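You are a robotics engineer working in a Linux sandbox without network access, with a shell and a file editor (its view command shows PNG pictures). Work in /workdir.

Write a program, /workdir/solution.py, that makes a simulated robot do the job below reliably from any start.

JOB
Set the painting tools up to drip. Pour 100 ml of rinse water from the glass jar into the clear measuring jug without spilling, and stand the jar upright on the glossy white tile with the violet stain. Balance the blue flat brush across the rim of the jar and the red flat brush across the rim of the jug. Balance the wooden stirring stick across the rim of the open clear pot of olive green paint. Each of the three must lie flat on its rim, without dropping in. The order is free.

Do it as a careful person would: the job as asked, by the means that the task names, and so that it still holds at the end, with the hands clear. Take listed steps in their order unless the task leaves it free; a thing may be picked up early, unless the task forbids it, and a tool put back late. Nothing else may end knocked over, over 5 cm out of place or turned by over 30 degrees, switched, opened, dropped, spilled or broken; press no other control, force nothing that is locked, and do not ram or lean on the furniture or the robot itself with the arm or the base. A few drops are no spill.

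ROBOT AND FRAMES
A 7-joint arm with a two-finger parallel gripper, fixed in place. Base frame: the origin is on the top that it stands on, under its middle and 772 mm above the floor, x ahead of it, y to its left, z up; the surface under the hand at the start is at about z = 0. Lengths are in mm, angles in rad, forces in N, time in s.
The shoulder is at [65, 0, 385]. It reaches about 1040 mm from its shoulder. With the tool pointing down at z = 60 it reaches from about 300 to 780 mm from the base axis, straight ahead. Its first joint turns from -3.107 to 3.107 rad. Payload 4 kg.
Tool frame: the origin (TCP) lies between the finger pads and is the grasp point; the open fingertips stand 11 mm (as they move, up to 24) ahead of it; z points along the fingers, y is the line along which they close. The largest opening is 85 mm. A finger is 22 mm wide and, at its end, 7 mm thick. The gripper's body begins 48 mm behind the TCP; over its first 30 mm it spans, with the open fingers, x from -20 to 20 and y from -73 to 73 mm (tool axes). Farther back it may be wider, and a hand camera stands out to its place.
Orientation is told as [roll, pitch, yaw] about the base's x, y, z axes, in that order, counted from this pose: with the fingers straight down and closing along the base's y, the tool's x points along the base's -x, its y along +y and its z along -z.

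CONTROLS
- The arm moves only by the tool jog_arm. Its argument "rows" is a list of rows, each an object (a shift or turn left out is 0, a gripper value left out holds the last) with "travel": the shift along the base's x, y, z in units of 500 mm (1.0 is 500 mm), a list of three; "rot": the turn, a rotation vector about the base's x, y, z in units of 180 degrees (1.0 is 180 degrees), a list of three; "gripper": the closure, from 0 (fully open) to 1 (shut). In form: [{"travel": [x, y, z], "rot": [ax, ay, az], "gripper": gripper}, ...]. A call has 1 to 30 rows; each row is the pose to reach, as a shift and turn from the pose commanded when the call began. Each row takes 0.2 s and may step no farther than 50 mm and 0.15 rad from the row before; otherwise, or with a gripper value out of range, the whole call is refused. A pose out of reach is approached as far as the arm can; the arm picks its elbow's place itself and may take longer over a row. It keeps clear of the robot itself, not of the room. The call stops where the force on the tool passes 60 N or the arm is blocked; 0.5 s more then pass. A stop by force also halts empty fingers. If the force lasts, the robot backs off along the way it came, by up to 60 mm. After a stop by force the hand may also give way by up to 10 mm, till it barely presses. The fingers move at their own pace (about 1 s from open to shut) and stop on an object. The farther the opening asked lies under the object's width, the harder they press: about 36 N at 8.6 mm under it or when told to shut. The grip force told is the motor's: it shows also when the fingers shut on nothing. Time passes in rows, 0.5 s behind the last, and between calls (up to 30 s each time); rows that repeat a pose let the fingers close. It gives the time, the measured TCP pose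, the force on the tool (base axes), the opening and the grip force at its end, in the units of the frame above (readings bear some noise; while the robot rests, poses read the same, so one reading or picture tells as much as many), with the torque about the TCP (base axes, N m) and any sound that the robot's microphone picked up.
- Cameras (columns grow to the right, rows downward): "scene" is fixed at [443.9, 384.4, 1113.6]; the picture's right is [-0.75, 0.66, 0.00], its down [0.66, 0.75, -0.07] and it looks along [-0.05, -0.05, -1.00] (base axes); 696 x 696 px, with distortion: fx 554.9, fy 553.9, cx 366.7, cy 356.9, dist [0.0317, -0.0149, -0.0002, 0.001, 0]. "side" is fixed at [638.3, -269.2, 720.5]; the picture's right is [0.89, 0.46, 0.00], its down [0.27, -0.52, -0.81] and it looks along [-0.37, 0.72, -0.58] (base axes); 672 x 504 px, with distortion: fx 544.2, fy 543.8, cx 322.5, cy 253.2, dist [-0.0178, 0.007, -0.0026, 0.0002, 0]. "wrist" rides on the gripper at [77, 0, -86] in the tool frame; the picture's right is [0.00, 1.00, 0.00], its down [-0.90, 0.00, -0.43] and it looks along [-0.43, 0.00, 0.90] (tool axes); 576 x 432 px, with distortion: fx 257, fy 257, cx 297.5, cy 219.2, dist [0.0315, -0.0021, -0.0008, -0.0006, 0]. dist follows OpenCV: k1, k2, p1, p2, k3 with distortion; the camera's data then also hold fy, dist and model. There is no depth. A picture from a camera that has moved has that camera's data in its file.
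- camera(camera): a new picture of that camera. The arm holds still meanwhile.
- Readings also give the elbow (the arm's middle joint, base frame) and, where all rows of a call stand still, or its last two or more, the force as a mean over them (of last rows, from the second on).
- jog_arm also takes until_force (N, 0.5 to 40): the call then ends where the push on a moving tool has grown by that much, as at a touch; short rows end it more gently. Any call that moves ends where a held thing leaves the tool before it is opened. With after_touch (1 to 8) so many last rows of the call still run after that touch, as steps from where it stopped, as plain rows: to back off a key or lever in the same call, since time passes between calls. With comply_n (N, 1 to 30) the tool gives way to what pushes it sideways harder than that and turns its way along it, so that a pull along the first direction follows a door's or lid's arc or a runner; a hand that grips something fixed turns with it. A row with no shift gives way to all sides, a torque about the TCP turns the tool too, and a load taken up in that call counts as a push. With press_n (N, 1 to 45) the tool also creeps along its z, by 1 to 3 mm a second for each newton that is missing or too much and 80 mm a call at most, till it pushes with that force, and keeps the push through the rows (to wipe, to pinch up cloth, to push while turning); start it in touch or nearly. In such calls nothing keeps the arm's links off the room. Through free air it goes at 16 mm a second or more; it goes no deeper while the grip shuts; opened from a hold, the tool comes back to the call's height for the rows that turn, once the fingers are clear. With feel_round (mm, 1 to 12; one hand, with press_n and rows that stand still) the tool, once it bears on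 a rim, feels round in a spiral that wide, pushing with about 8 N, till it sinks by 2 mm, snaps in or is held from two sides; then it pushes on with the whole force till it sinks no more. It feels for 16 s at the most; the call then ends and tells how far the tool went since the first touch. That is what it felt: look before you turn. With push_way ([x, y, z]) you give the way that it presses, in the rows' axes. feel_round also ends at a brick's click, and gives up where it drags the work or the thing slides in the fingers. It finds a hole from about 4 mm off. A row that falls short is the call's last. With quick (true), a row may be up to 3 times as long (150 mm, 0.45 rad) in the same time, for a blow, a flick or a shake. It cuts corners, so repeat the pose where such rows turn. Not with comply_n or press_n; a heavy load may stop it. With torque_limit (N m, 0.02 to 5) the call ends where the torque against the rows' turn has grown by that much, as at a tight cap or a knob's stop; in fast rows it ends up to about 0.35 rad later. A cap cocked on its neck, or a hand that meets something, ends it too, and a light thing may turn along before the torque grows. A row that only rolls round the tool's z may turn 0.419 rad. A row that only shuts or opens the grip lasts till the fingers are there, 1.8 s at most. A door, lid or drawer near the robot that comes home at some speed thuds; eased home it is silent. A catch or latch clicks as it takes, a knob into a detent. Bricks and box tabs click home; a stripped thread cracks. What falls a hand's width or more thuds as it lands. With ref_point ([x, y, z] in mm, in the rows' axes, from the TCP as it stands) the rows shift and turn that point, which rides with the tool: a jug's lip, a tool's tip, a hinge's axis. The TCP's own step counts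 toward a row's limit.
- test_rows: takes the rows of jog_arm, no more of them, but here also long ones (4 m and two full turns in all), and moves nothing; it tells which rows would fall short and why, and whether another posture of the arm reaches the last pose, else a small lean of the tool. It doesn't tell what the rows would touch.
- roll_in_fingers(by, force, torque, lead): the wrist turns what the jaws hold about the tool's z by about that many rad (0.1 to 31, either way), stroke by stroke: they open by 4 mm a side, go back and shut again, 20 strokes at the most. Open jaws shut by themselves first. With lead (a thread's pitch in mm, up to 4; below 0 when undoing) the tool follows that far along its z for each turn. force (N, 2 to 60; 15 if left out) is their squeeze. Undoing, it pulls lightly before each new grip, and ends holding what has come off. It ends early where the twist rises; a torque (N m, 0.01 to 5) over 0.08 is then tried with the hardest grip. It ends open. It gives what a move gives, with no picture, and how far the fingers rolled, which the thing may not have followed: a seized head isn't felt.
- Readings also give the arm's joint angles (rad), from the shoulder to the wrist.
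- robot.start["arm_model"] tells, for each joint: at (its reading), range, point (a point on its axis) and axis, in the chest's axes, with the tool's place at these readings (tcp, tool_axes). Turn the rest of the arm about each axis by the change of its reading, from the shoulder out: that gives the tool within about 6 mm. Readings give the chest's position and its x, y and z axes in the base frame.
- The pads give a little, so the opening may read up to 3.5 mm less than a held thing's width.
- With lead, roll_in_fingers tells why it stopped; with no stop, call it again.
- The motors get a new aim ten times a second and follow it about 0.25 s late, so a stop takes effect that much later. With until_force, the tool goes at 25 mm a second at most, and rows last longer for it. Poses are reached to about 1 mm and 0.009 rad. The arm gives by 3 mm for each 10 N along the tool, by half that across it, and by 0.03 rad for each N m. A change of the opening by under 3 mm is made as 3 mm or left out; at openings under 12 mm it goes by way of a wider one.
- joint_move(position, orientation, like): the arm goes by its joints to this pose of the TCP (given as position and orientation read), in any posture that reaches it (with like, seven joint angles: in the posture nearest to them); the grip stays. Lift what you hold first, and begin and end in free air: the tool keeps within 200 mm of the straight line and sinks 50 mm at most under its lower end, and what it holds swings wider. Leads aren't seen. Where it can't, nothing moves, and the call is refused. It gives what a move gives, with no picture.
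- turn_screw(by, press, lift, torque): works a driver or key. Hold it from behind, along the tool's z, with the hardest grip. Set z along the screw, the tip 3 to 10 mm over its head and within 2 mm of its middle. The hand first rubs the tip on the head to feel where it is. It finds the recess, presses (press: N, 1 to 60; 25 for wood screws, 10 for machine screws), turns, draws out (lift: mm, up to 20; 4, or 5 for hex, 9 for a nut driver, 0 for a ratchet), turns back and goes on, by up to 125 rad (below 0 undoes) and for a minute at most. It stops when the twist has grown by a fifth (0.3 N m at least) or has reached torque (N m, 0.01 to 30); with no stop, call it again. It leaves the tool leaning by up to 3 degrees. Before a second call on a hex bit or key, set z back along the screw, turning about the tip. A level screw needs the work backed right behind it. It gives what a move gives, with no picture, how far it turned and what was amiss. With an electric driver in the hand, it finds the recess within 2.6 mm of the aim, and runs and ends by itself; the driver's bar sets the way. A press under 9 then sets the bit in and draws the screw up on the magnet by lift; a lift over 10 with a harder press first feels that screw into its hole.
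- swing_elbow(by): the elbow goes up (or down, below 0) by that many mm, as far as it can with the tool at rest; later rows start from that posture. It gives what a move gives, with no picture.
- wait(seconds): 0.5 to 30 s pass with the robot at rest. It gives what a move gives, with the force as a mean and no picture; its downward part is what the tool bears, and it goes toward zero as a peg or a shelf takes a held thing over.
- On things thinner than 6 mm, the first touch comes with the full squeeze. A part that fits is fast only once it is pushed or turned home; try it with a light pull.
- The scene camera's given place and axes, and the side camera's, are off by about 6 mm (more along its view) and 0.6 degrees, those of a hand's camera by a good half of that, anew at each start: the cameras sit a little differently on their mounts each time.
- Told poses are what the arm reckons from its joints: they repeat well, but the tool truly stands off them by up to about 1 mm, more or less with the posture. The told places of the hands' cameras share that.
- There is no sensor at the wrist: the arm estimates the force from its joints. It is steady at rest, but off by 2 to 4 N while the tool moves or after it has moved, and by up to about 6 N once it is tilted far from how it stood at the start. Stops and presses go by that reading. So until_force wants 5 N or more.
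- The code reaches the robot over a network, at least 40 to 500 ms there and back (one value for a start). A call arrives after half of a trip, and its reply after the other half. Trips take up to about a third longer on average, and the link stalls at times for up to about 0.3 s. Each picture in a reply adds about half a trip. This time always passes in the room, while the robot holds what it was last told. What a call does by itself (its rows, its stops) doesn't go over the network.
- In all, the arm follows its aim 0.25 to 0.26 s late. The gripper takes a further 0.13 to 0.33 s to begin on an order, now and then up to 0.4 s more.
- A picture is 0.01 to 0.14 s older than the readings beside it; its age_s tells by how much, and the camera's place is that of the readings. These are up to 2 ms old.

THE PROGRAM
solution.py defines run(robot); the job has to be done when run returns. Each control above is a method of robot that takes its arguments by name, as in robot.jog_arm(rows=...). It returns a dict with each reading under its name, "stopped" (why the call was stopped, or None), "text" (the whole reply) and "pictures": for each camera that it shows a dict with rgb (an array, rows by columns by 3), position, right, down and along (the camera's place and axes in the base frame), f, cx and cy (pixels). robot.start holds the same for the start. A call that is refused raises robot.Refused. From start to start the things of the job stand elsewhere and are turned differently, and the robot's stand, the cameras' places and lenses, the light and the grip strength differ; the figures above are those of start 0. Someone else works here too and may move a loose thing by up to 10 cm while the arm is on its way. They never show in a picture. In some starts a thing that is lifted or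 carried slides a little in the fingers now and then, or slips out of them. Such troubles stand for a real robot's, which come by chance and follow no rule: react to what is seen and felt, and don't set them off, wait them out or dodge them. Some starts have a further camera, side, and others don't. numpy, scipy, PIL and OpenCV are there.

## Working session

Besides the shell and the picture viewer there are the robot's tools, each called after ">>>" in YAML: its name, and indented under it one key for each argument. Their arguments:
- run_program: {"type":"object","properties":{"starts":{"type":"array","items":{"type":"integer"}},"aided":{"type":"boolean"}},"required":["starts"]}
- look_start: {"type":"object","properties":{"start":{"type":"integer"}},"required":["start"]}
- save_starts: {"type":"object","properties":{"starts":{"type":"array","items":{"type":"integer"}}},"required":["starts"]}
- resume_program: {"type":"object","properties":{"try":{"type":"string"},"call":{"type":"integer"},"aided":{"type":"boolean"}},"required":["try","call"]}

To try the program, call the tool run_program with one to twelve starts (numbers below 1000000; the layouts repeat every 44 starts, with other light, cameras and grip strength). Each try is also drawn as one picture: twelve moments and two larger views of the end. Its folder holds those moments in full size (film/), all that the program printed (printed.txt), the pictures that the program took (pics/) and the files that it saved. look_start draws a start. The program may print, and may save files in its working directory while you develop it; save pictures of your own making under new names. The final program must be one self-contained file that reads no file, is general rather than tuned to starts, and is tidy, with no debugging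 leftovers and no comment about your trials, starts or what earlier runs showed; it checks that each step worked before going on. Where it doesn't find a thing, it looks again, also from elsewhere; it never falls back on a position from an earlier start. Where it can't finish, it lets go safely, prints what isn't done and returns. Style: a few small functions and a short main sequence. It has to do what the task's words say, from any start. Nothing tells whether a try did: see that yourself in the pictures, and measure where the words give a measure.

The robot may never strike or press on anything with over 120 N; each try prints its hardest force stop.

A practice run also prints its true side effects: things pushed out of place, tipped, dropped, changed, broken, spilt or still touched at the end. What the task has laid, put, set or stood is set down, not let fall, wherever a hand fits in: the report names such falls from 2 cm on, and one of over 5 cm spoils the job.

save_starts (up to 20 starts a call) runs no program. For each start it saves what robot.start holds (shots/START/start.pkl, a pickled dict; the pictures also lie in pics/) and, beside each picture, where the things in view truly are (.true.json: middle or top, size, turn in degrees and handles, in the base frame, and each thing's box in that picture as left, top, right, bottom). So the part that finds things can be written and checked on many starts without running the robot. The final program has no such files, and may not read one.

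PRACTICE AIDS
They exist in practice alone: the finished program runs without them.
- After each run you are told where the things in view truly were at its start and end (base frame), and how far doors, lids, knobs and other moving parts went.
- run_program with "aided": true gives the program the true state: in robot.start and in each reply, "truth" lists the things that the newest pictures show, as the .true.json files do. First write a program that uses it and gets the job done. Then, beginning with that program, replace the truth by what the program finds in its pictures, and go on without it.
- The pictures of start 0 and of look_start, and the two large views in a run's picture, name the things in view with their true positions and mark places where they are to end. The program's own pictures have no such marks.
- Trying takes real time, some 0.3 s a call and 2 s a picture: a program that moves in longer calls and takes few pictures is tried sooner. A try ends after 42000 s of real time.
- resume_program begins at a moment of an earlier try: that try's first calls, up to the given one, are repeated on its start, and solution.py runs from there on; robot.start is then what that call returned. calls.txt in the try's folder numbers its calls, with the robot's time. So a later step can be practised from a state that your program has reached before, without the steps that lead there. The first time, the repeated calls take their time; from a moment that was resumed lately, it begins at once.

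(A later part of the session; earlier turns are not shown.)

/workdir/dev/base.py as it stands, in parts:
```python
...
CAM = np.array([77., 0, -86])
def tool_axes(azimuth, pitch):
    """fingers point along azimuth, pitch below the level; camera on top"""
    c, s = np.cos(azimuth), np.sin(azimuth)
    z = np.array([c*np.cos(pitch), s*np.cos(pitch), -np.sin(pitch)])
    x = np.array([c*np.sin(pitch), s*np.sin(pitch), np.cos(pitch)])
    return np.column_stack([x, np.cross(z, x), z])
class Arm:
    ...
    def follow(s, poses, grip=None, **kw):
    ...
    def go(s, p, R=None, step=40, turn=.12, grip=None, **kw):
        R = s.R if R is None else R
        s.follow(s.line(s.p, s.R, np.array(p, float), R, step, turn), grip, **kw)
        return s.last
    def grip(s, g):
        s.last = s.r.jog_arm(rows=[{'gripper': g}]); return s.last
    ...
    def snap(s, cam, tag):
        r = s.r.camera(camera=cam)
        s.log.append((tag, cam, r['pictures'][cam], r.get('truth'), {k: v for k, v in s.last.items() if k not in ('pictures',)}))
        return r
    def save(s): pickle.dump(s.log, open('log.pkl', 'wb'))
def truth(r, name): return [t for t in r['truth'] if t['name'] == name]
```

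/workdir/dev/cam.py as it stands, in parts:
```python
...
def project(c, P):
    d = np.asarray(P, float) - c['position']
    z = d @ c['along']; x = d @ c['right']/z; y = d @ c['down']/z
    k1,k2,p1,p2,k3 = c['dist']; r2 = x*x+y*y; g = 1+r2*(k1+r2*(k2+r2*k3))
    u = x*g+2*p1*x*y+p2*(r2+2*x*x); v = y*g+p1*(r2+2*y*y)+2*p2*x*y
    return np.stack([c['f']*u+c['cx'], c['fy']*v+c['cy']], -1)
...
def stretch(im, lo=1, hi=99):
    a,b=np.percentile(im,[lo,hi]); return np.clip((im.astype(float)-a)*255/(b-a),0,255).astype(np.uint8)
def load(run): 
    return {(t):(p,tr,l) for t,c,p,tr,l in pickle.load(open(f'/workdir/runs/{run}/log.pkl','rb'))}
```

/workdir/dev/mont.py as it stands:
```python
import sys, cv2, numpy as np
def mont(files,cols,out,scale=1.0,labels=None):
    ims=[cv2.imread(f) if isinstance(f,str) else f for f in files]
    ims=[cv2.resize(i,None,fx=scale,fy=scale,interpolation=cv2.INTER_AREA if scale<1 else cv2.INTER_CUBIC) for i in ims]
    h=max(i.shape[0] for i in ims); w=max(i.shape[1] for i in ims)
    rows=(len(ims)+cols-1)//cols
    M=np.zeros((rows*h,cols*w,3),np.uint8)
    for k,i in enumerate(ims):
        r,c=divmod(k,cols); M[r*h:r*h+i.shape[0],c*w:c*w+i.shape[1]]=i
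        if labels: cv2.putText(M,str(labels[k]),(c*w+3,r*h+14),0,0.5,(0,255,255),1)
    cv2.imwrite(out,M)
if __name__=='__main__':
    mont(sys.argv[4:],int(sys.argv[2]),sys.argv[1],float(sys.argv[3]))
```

```bash
cd /workdir; cat dev/base.py > solution.py; cat >> solution.py <<'E'
def run(robot):
    a = Arm(robot); st = robot.start
    Z = np.array([0, 0, 1.])
    def say(tag): 
        l = a.last; t = truth(l, 'rinse jar'); print(tag, l['time'], l['position'], 'F', l['contact_force'], 'gap', l['finger_gap'], l['joint angles'], t, str(l['stopped'])[:40])
    try:
        az = np.radians(100); f = np.array([np.cos(az), np.sin(az), 0]); R = tool_axes(az, np.radians(45))
        jar = np.array([552., 342, 72]); jug = np.array([294., 248, 145])
        g = jar - 4*f
        a.go([400, 300, 400]); a.go(g - 70*R[:, 2] + 150*Z, R, grip=0); a.go(g - 70*R[:, 2]); a.snap('wrist', 'pre')
        a.go(g, step=10); a.grip(1); a.snap('wrist', 'closed')
        a.go(g + 190*Z, step=20)
        lip = R.T @ (np.array([552, 342, 100]) + 33.5*f - g)
        def pose(th):
            Rt = Rot.from_rotvec(np.cross(Z, f)*np.radians(th)).as_matrix() @ R
            h = np.interp(th, [0, 45, 70, 90], [120, 70, 40, 25])
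            return jug - 15*f + h*Z - Rt @ lip, Rt
        a.go(*pose(0), step=20); robot.wait(seconds=1.5); say('over'); a.snap('wrist', 'L0'); a.snap('side', 'S0')
        for th in [46, 52, 58, 64, 70, 76, 82, 95]:
            a.follow([pose(t) for t in list(np.arange(5, th - 10, 5)) + list(np.arange(th - 10, th + .1, 1.))])
            say(f'tilt {th}'); a.snap('wrist', f'T{th}a')
            if th in (58, 70): a.snap('side', f'S{th}')
            a.last = robot.wait(seconds=4); say('waited'); a.snap('wrist', f'T{th}')
            a.follow([pose(t) for t in np.linspace(th, 0, 20)[1:]])
            a.last = robot.wait(seconds=1.5); say('up'); a.snap('wrist', f'L{th}'); a.snap('side', f'SL{th}')
        a.go(g + 190*Z, R, step=20); a.go(g + 1*Z, step=15); a.grip(0); a.go(a.p - 90*R[:, 2], step=15); a.go(a.p + 200*Z)
        def look(t, az, pitch, d, tag, via=None):
            R = tool_axes(np.radians(az), np.radians(pitch))
            p = t - R @ np.array([-.43, 0, .9])*d - R @ CAM
            if via: a.go([*a.p[:2], via]); a.go([*p[:2], via], R)
            a.go(p, R); a.snap('wrist', tag)
        look(jug, 100, 65, 200, 'jug top', 330)
        look(jug - 55*Z, 140, 10, 260, 'jug 10', 330)
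        look(jug - 85*Z, 140, 5, 220, 'jug 5')
        look(jug - 120*Z, 140, -8, 220, 'jug -8')
        a.go(a.p + 250*Z)
    finally:
        a.save()
E
```

```text
(no output)
```

>>> run_program:
  starts: [34]
  aided: true

```text
start 34: the program ran to its end; ended at 181 s after 96 calls; force stops 0; side effects: spilled 10 ml or g; stir stick lies in olive pot, not on its rim; something was spilt; picture: runs/008_start34/film.png
truly, at the start (base frame, mm): rinse jar middle [552.0, 342.0, 50.0], turned 107.0 degrees; measuring jug middle [294.0, 248.0, 73.0], turned 53.0 degrees; mixing tile middle [810.0, 626.0, 4.0], turned 140.0 degrees; flat brush middle [499.0, 622.0, 8.0], turned -132.0 degrees; stirring stick middle [395.0, 350.0, 2.0], turned -47.0 degrees; pot of olive paint middle [403.0, 444.0, 27.0], turned -83.0 degrees; flat brush middle [456.0, 651.0, 8.0], turned -137.0 degrees; pouring medium pump middle [57.0, 690.0, 200.0], slid to -0.0 (shut 0.0, open 13.0); pot lid middle [-18.0, 513.0, 50.0], turned 45.0 degrees; pot of pink paint middle [-173.0, 342.0, 83.0], turned -7.0 degrees
truly, at the end (base frame, mm): rinse jar middle [552.0, 340.0, 50.0], turned 109.0 degrees; measuring jug middle [299.0, 253.0, 73.0], turned 49.0 degrees; mixing tile middle [810.0, 626.0, 4.0], turned 140.0 degrees; flat brush middle [499.0, 622.0, 8.0], turned -132.0 degrees; stirring stick middle [395.0, 350.0, 2.0], turned -47.0 degrees; pot of olive paint middle [403.0, 444.0, 27.0], turned -83.0 degrees; flat brush middle [456.0, 651.0, 8.0], turned -137.0 degrees; canvas middle [209.0, 400.0, 9.0], turned 42.0 degrees; canvas middle [81.0, 272.0, 9.0], turned 47.0 degrees
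truly, parts that move: pouring medium pump slides from 0 (shut) to 13 (open) mm: -0 at the start, -0 to -0 on the way, -0 at the end
129, 1.033, 2.864] [{'name': 'rinse jar', 'centre': [303.0, 199.0, 215.0], 'size': [80.0, 80.0, 100.0], 'yaw': 108.0, 'tilt': 3, 'foot_top_z': [163.0, 268.0]}] None
tilt 76 107.3 [302.9, 196.9, 209.8] F [0.8, 0.2, -4.9] gap 78.7 [1.522, 0.689, 0.742, 1.962, -0.03, 0.988, 0.939] [{'name': 'rinse jar', 'centre': [307.0, 177.0, 201.0], 'size': [80.0, 80.0, 100.0], 'yaw': 137.0, 'tilt': 79, 'foot_top_z': [147.0, 255.0]}] None
waited 112.0 [302.9, 197.0, 210.0] F [1.0, 0.0, -4.8] gap 78.7 [1.522, 0.688, 0.742, 1.962, -0.03, 0.988, 0.939] [{'name': 'rinse jar', 'centre': [307.0, 177.0, 201.0], 'size': [80.0, 80.0, 100.0], 'yaw': 136.0, 'tilt': 79, 'foot_top_z': [147.0, 255.0]}] None
up 118.7 [303.0, 195.7, 236.7] F [0.2, -2.5, -1.1] gap 78.7 [0.185, 0.49, 0.337, 2.388, -1.133, 1.031, 2.866] [{'name': 'rinse jar', 'centre': [303.0, 199.0, 215.0], 'size': [80.0, 80.0, 100.0], 'yaw': 108.0, 'tilt': 3, 'foot_top_z': [162.0, 268.0]}] None
tilt 82 124.5 [302.5, 199.8, 209.3] F [0.6, -0.7, -5.5] gap 78.7 [1.559, 0.768, 0.75, 1.899, -0.009, 1.066, 0.897] [{'name': 'rinse jar', 'centre': [306.0, 179.0, 203.0], 'size': [80.0, 80.0, 100.0], 'yaw': 158.0, 'tilt': 85, 'foot_top_z': [153.0, 252.0]}] None
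waited 129.2 [302.4, 199.8, 209.4] F [0.6, -0.9, -5.2] gap 78.7 [1.559, 0.766, 0.75, 1.899, -0.009, 1.066, 0.897] [{'name': 'rinse jar', 'centre': [306.0, 179.0, 203.0], 'size': [80.0, 80.0, 100.0], 'yaw': 157.0, 'tilt': 85, 'foot_top_z': [153.0, 252.0]}] None
up 135.7 [303.7, 195.9, 237.4] F [0.0, -0.3, -0.1] gap 78.7 [0.187, 0.492, 0.34, 2.386, -1.134, 1.037, 2.871] [{'name': 'rinse jar', 'centre': [303.0, 200.0, 215.0], 'size': [80.0, 80.0, 100.0], 'yaw': 108.0, 'tilt': 3, 'foot_top_z': [163.0, 268.0]}] None
tilt 95 141.9 [301.1, 208.7, 210.1] F [0.4, -0.1, -5.9] gap 78.7 [1.583, 0.932, 0.717, 1.742, 0.052, 1.267, 0.803] [{'name': 'rinse jar', 'centre': [305.0, 187.0, 208.0], 'size': [80.0, 80.0, 100.0], 'yaw': -124.0, 'tilt': 98, 'foot_top_z': [157.0, 260.0]}] None
waited 146.6 [301.0, 208.6, 210.1] F [0.3, -0.2, -6.1] gap 78.7 [1.583, 0.93, 0.717, 1.742, 0.051, 1.267, 0.803] [{'name': 'rinse jar', 'centre': [305.0, 187.0, 208.0], 'size': [80.0, 80.0, 100.0], 'yaw': -124.0, 'tilt': 98, 'foot_top_z': [156.0, 260.0]}] None
up 153.2 [303.7, 195.6, 237.1] F [-2.3, -2.1, 0.7] gap 78.7 [0.157, 0.485, 0.3, 2.389, -1.133, 1.014, 2.866] [{'name': 'rinse jar', 'centre': [303.0, 199.0, 215.0], 'size': [80.0, 80.0, 100.0], 'yaw': 108.0, 'tilt': 4, 'foot_top_z': [162.0, 268.0]}] None
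```

```bash
cd /workdir; cat runs/008_start34/printed.txt | cut -c1-330 | head -8; python3 - <<'E'
import sys; sys.path.insert(0,'dev')
from cam import *
L=load('008_start34')
tags=['L0','T46','T52a','T58a','L58','T70a','L70','L82','L95','jug top','jug 5','jug -8']
mont([L[t][0]['rgb'][...,::-1].copy() for t in tags],3,'view/a.png',1.1,tags)
E
```

```text
over 19.4 [304.0, 195.5, 237.7] F [-0.2, -1.3, -1.3] gap 78.7 [0.227, 0.496, 0.394, 2.389, -1.141, 1.059, 2.885] [{'name': 'rinse jar', 'centre': [303.0, 200.0, 215.0], 'size': [80.0, 80.0, 100.0], 'yaw': 107.0, 'tilt': 0, 'foot_top_z': [165.0, 265.0]}] None
tilt 46 25.8 [305.1, 186.9, 221.8] F [-0.3, 0.2, -0.9] gap 78.7 [1.175, 0.342, 0.649, 2.227, -0.312, 0.67, 1.44] [{'name': 'rinse jar', 'centre': [307.0, 175.0, 203.0], 'size': [80.0, 80.0, 100.0], 'yaw': 110.0, 'tilt': 46, 'foot_top_z': [136.0, 270.0]}] None
waited 30.5 [305.1, 187.0, 221.9] F [-0.3, 0.0, -1.0] gap 78.7 [1.173, 0.342, 0.649, 2.227, -0.312, 0.668, 1.442] [{'name': 'rinse jar', 'centre': [307.0, 175.0, 203.0], 'size': [80.0, 80.0, 100.0], 'yaw': 110.0, 'tilt': 46, 'foot_top_z': [136.0, 270.0]}] None
up 37.1 [302.9, 196.1, 236.8] F [0.2, -2.0, -1.9] gap 78.7 [0.223, 0.496, 0.386, 2.391, -1.141, 1.054, 2.882] [{'name': 'rinse jar', 'centre': [302.0, 200.0, 215.0], 'size': [80.0, 80.0, 100.0], 'yaw': 108.0, 'tilt': 2, 'foot_top_z': [163.0, 266.0]}] None
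tilt 52 41.7 [304.5, 188.1, 218.9] F [1.3, -0.7, -4.8] gap 78.7 [1.278, 0.393, 0.681, 2.185, -0.208, 0.709, 1.278] [{'name': 'rinse jar', 'centre': [308.0, 174.0, 202.0], 'size': [80.0, 80.0, 100.0], 'yaw': 113.0, 'tilt': 54, 'foot_top_z': [137.0, 268.0]}] None
waited 46.4 [304.5, 188.2, 218.9] F [1.4, -0.5, -4.9] gap 78.7 [1.278, 0.393, 0.679, 2.185, -0.208, 0.709, 1.278] [{'name': 'rinse jar', 'centre': [308.0, 174.0, 202.0], 'size': [80.0, 80.0, 100.0], 'yaw': 113.0, 'tilt': 54, 'foot_top_z': [137.0, 268.0]}] None
up 52.9 [303.4, 195.7, 237.1] F [-1.9, -2.8, -1.9] gap 78.7 [0.202, 0.49, 0.361, 2.391, -1.14, 1.04, 2.878] [{'name': 'rinse jar', 'centre': [303.0, 199.0, 215.0], 'size': [80.0, 80.0, 100.0], 'yaw': 108.0, 'tilt': 4, 'foot_top_z': [163.0, 268.0]}] None
tilt 58 57.7 [304.3, 189.6, 216.4] F [0.4, 0.3, -4.3] gap 78.7 [1.346, 0.454, 0.682, 2.135, -0.124, 0.766, 1.143] [{'name': 'rinse jar', 'centre': [307.0, 173.0, 202.0], 'size': [80.0, 80.0, 100.0], 'yaw': 116.0, 'tilt': 60, 'foot_top_z': [138.0, 266.0]}] None
```

View /workdir/view/a.png

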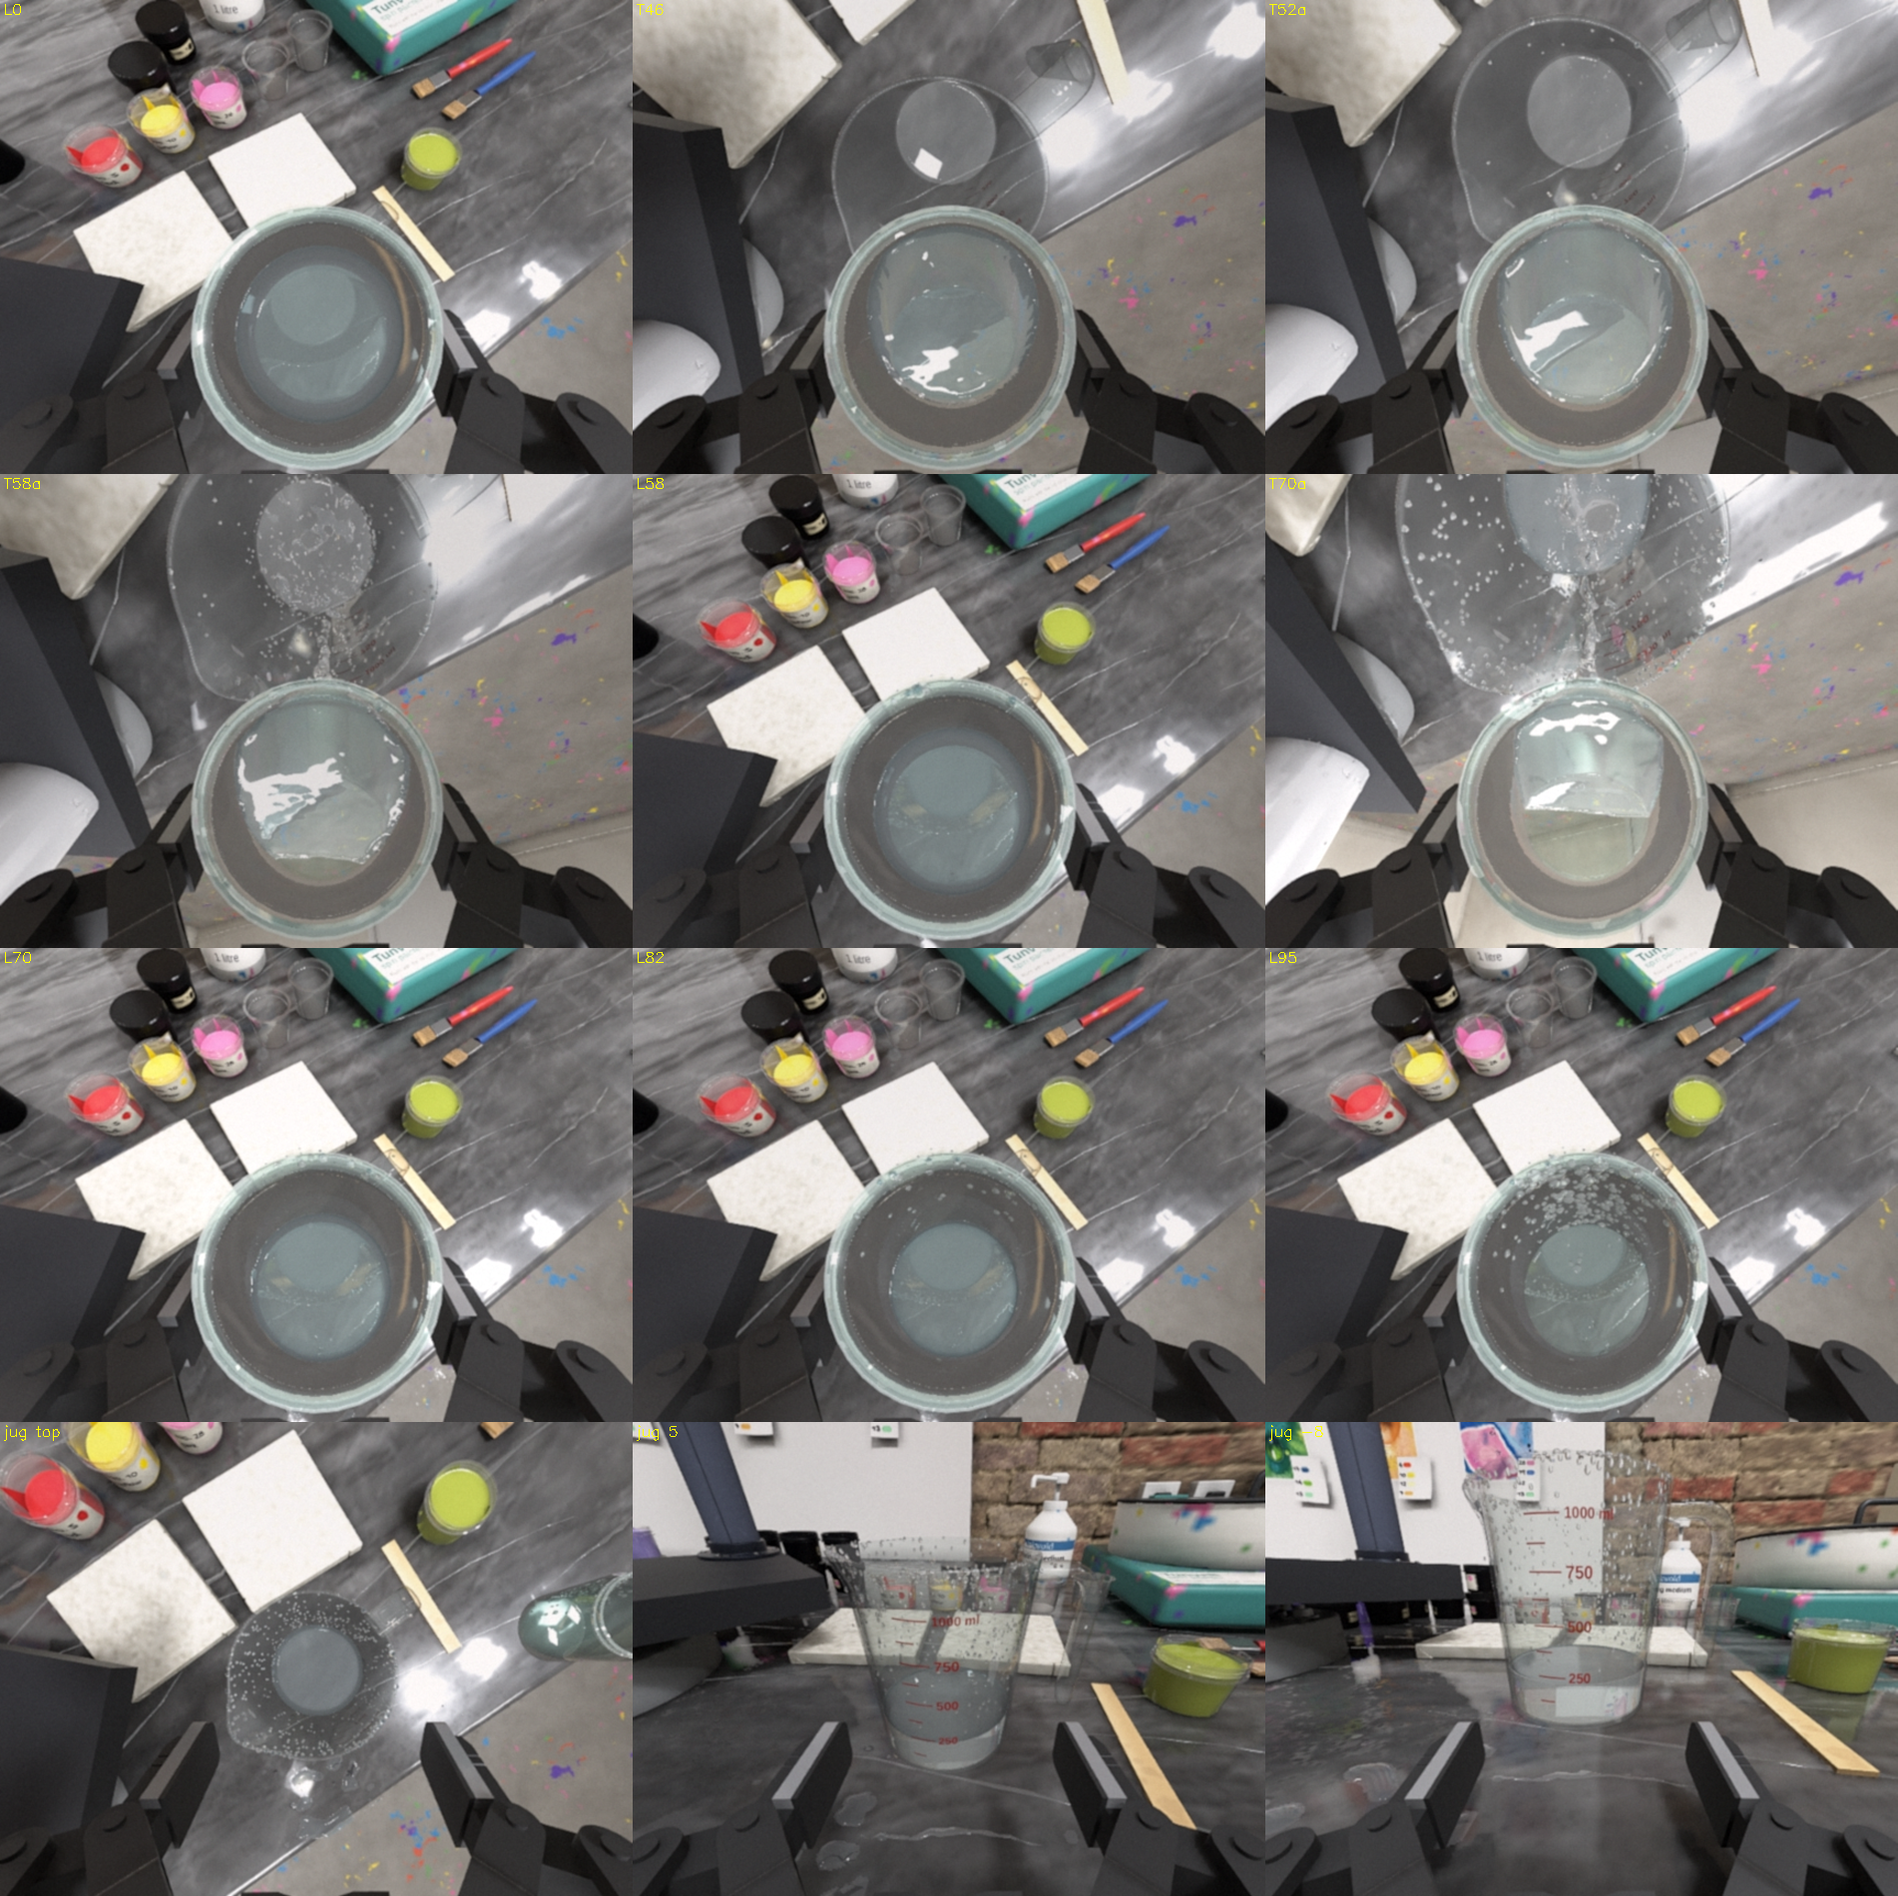

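```bash
cd /workdir; python3 - <<'E'
import sys; sys.path.insert(0,'dev')
from cam import *
L=load('008_start34')
ims=[]
tags=['S58','S70','SL52','SL58','SL70','SL95']
for t in tags:
    c=L[t][0]; u,v=project(c,[300,220,120]).astype(int)
    ims.append(cv2.resize(c['rgb'][v-130:v+110,u-105:u+105,::-1],None,fx=3,fy=3,interpolation=cv2.INTER_CUBIC))
print(c['position'])
mont(ims,3,'view/a.png',1,tags)
ims=[];tags=['T52a','T52','T58a','T58','T64a','T64','T70a','T70','T76a']
for t in tags:
    ims.append(cv2.resize(L[t][0]['rgb'][0:260,140:440,::-1],None,fx=2,fy=2,interpolation=cv2.INTER_CUBIC))
mont(ims,3,'view/b.png',1,tags)
E
```

```text
[ 610.3 -333.1  803.9]
```

View /workdir/view/a.png

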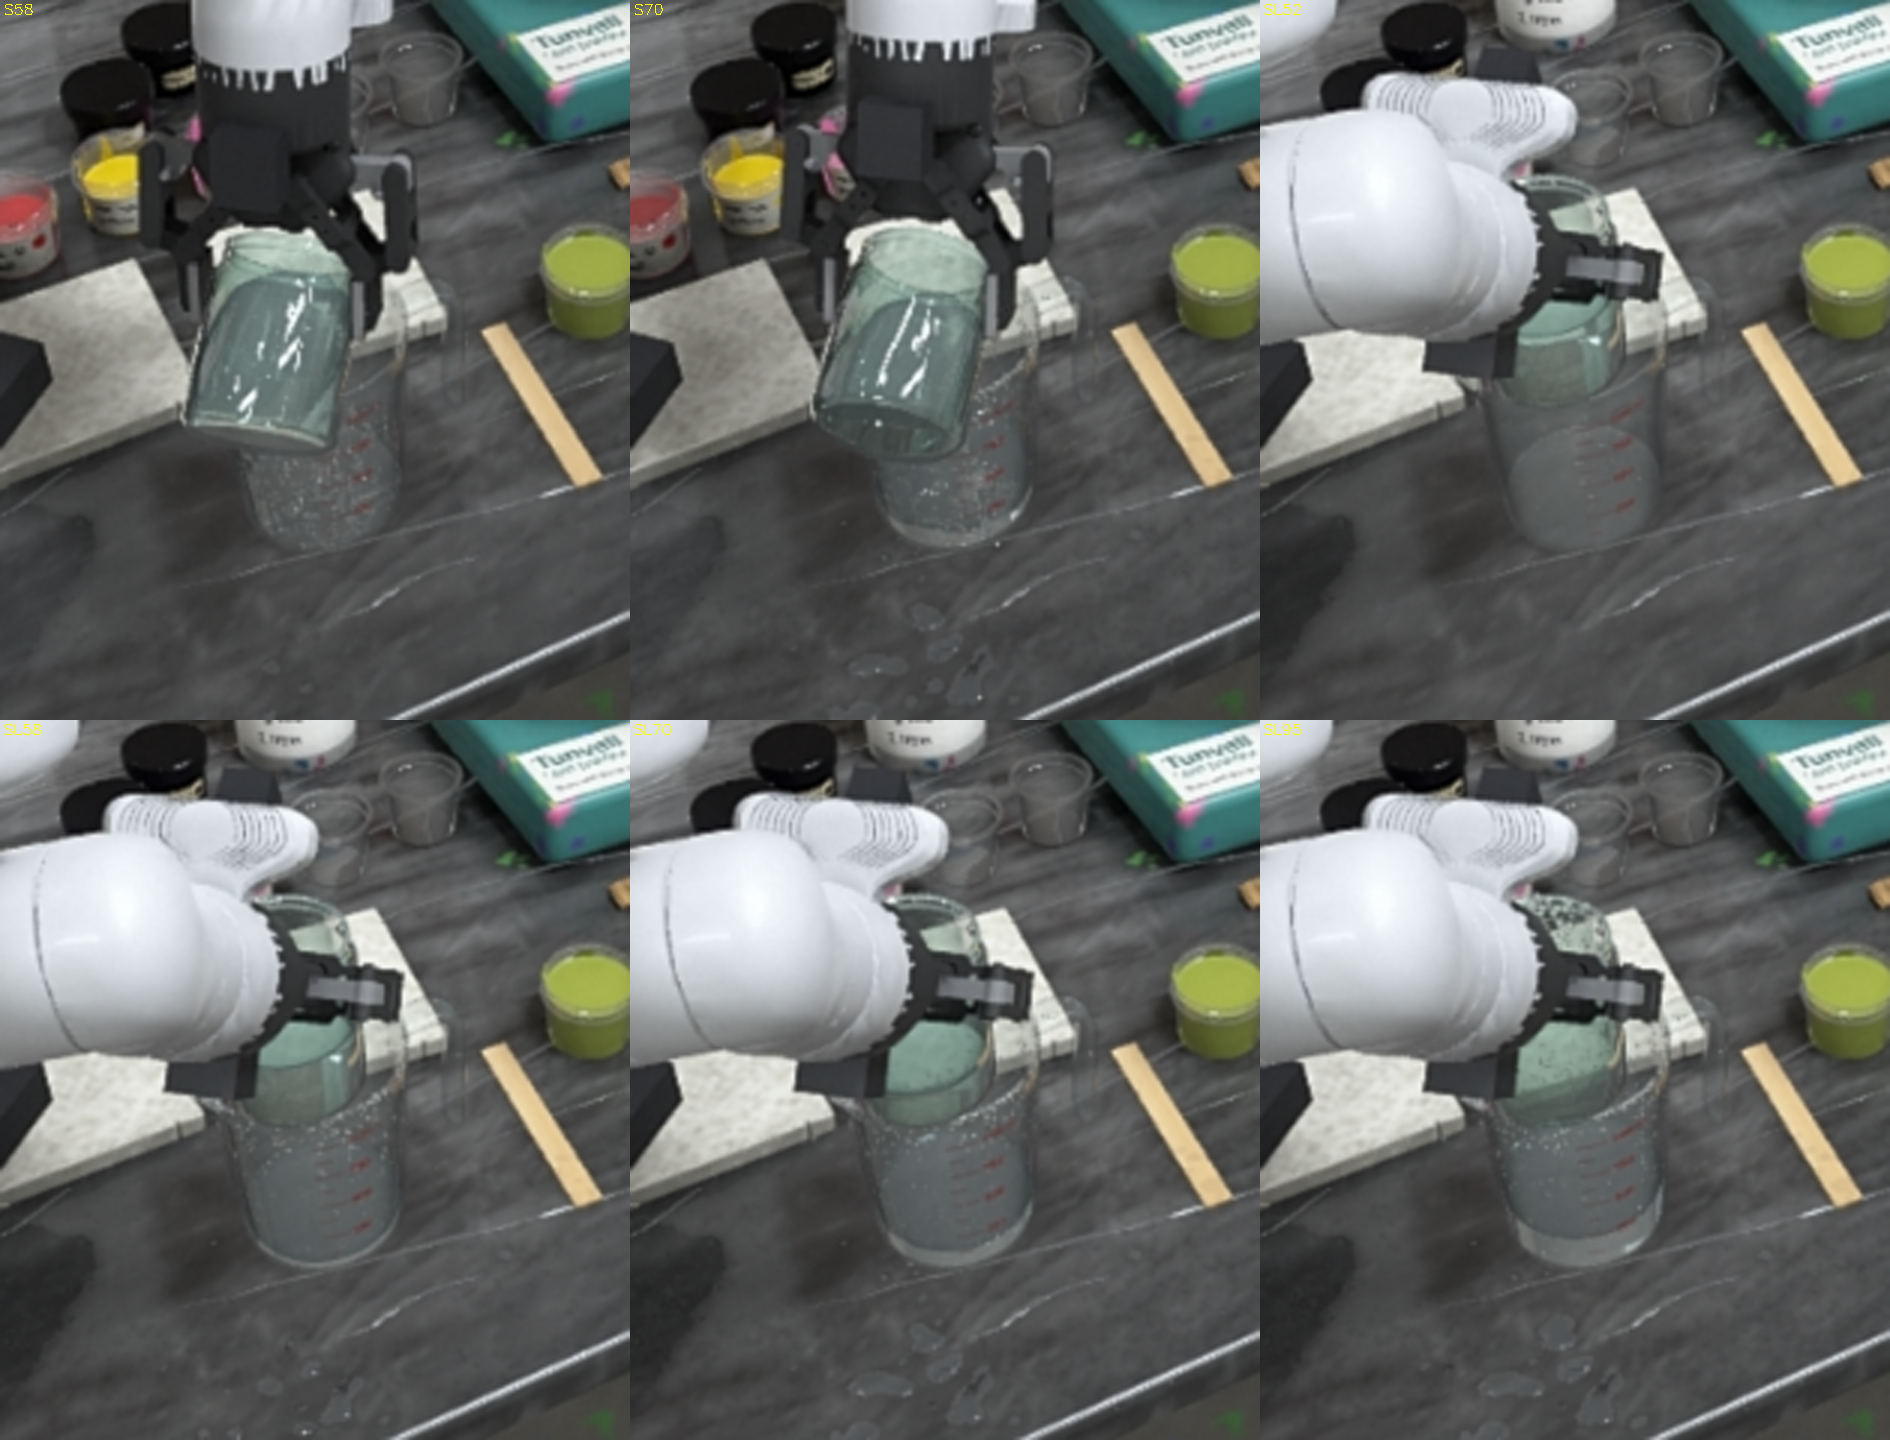

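View /workdir/view/b.png

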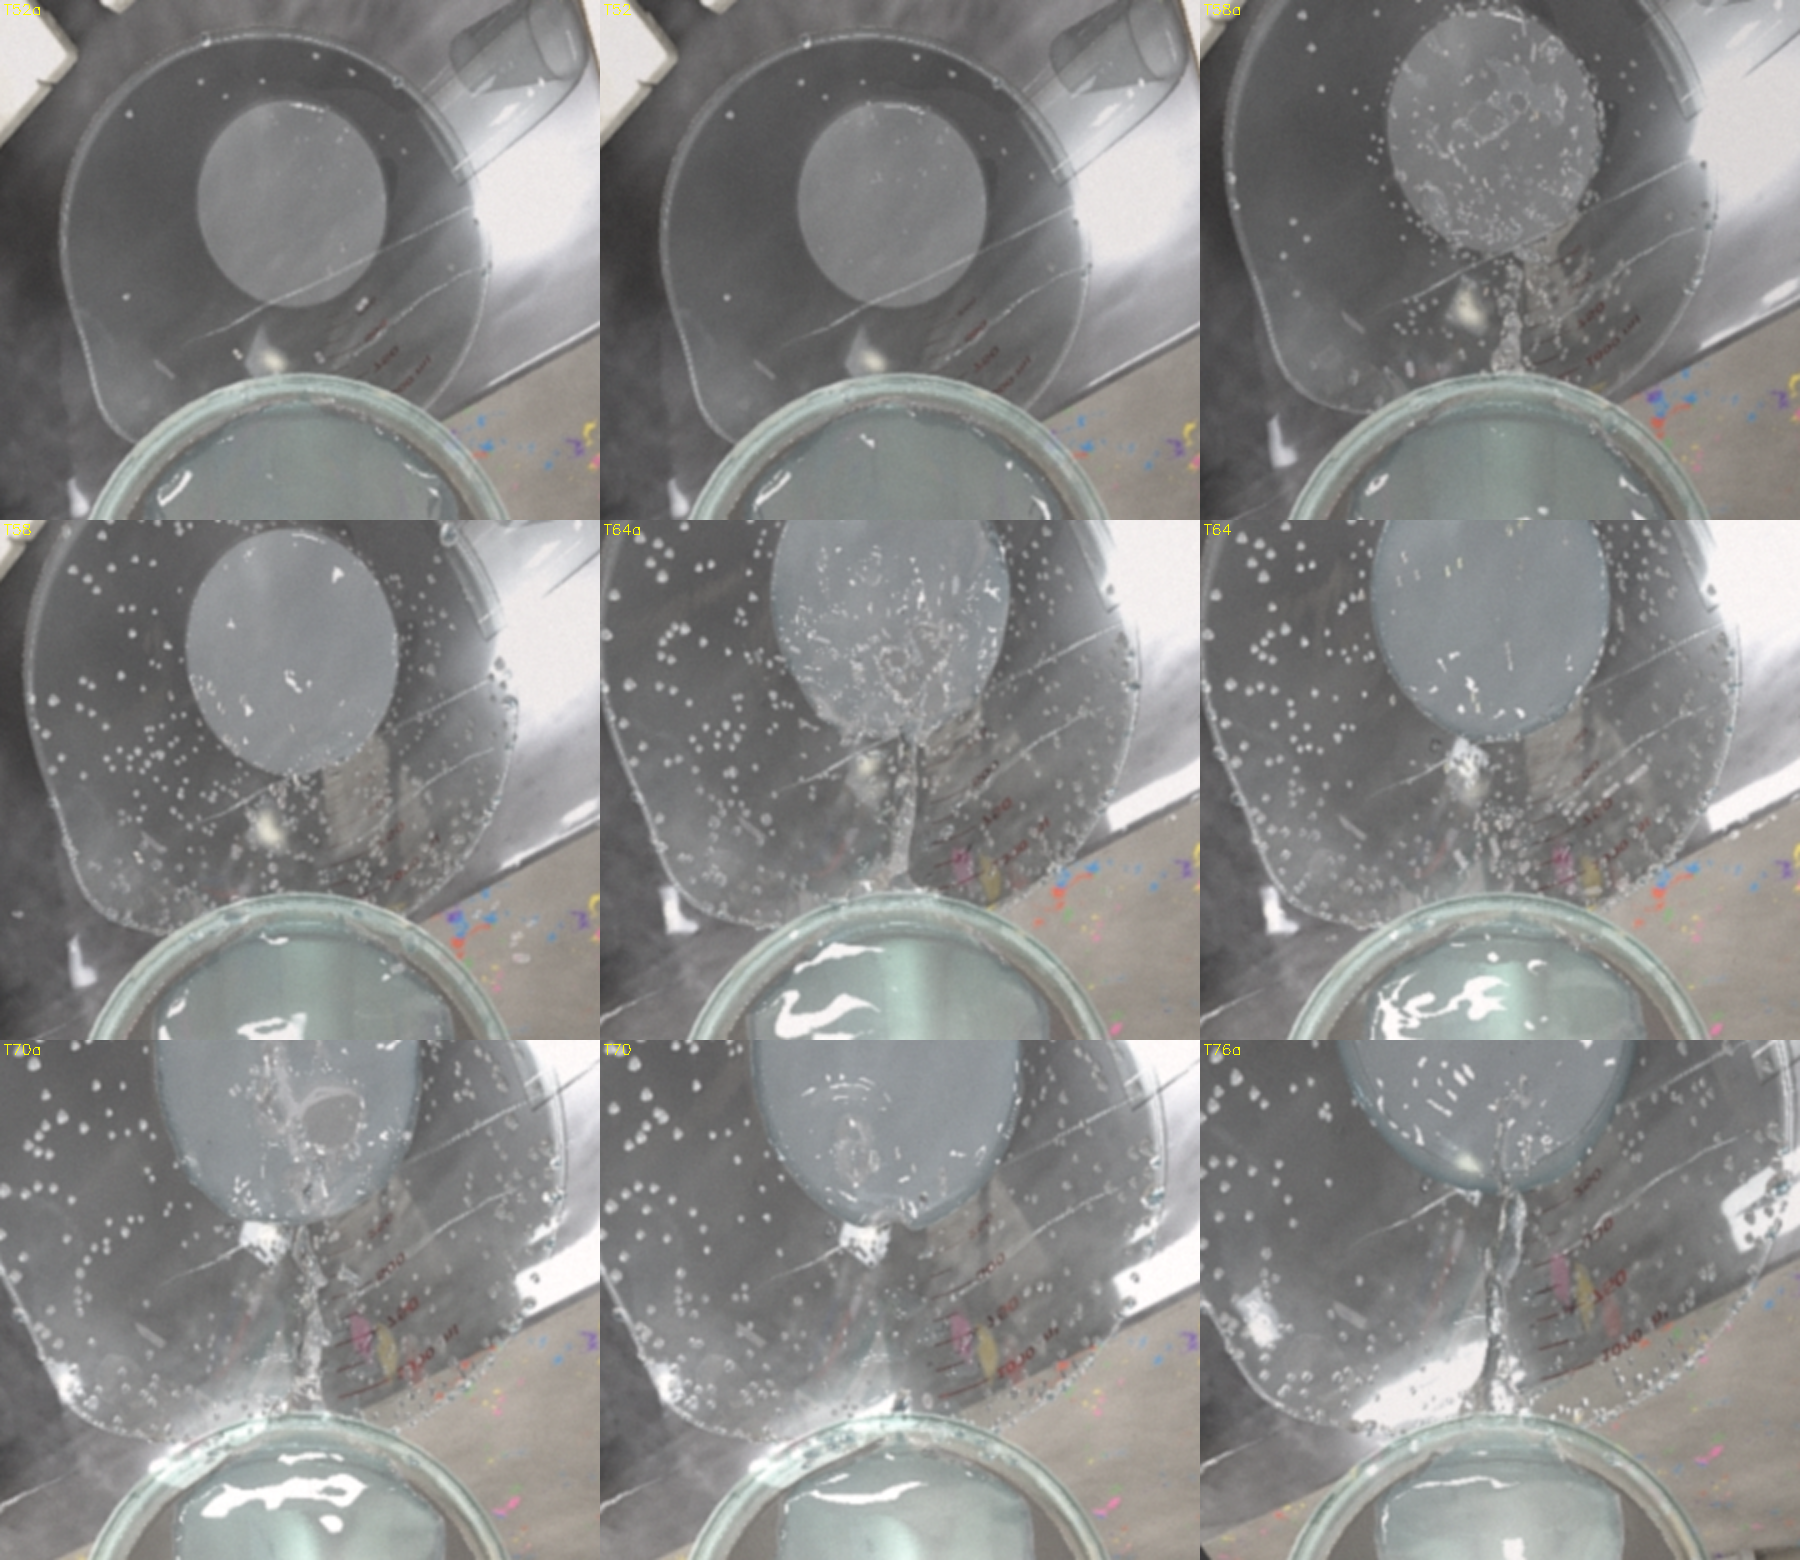

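```bash
cd /workdir; cat > dev/polar.py <<'E'
import sys; sys.path.insert(0,'dev')
from cam import *
from scipy.ndimage import map_coordinates, gaussian_filter1d
from scipy.optimize import least_squares
def polar(c, centre, radii, n=180):
    a=np.arange(n)*2*np.pi/n
    P=np.array(centre,float)+radii[:,None,None]*np.stack([np.cos(a),np.sin(a),0*a],-1)
    px=project(c,P).astype(np.float32)
    return cv2.remap(c['rgb'].astype(np.float32),px[...,0],px[...,1],cv2.INTER_CUBIC),a
if __name__=='__main__':
    L=load('008_start34'); ims=[]; tags=['closed','L0','L52','L58','L64','L70','L76','L82','L95']
    for t in tags:
        c,tr,l=L[t]
        p=np.array(l['position']); f=np.array([np.cos(np.radians(100)),np.sin(np.radians(100)),0])
        ctr=p+4*f+[0,0,28]+np.array([-4,-2,0])
        r=np.arange(14,42,.1)
        for it in range(3):
            im,a=polar(c,ctr,r); g=gaussian_filter1d(im.mean(2),3,axis=0,order=1); w=(r>30)&(r<37)
            e=r[w][g[w].argmax(0)]
            s=least_squares(lambda x:x[0]+x[1]*np.cos(a)+x[2]*np.sin(a)-e,[33,0,0],loss='cauchy',f_scale=.2).x
            ctr[:2]+=s[1:]
        print(t,s,ctr-p,c['position']-p)
        ims.append(cv2.resize(stretch(np.clip(im,0,255).astype(np.uint8),1,90)[...,::-1],None,fx=3.4,fy=2))
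    mont(ims,3,'view/a.png',1,tags)
E
python3 dev/polar.py
```

```text
closed [ 3.34711357e+01  3.91512437e-03 -9.49129242e-04] [-2.48594255 -0.89070361 28.        ] [  1.5  -7.1 115. ]
L0 [ 3.33634956e+01 -5.76552344e-03 -1.00820271e-03] [-2.44729649 -0.38498521 28.        ] [  1.5  -6.5 114.6]
L52 [3.34434027e+01 1.30964489e-03 5.51189786e-03] [-2.83633118  0.14927882 28.        ] [  1.2  -6.8 115.1]
L58 [3.34216349e+01 9.60492457e-04 3.38984216e-03] [-2.19229424  0.15824036 28.        ] [  2.2  -6.9 114.9]
L64 [ 3.33643513e+01 -3.96174056e-03 -8.68029761e-03] [-2.54659371  0.59119791 28.        ] [  1.3  -6.5 114.8]
L70 [ 3.34885509e+01 -8.06392885e-03  1.17510154e-02] [-2.2252357   0.37994273 28.        ] [  2.3  -6.8 115. ]
L76 [ 3.35893839e+01 -5.25924621e-03  1.80137781e-02] [-2.19867766e+00  1.03767726e-02  2.80000000e+01] [  2.3  -7.  115.3]
L82 [ 3.35376997e+01 -1.19415812e-03 -5.16189079e-03] [-2.62017629  0.38936127 28.        ] [  1.9  -7.1 115.1]
L95 [ 3.33518137e+01  1.73218694e-02 -3.62512929e-02] [-2.69769957  0.33231891 28.        ] [  1.3  -6.8 114.9]
```

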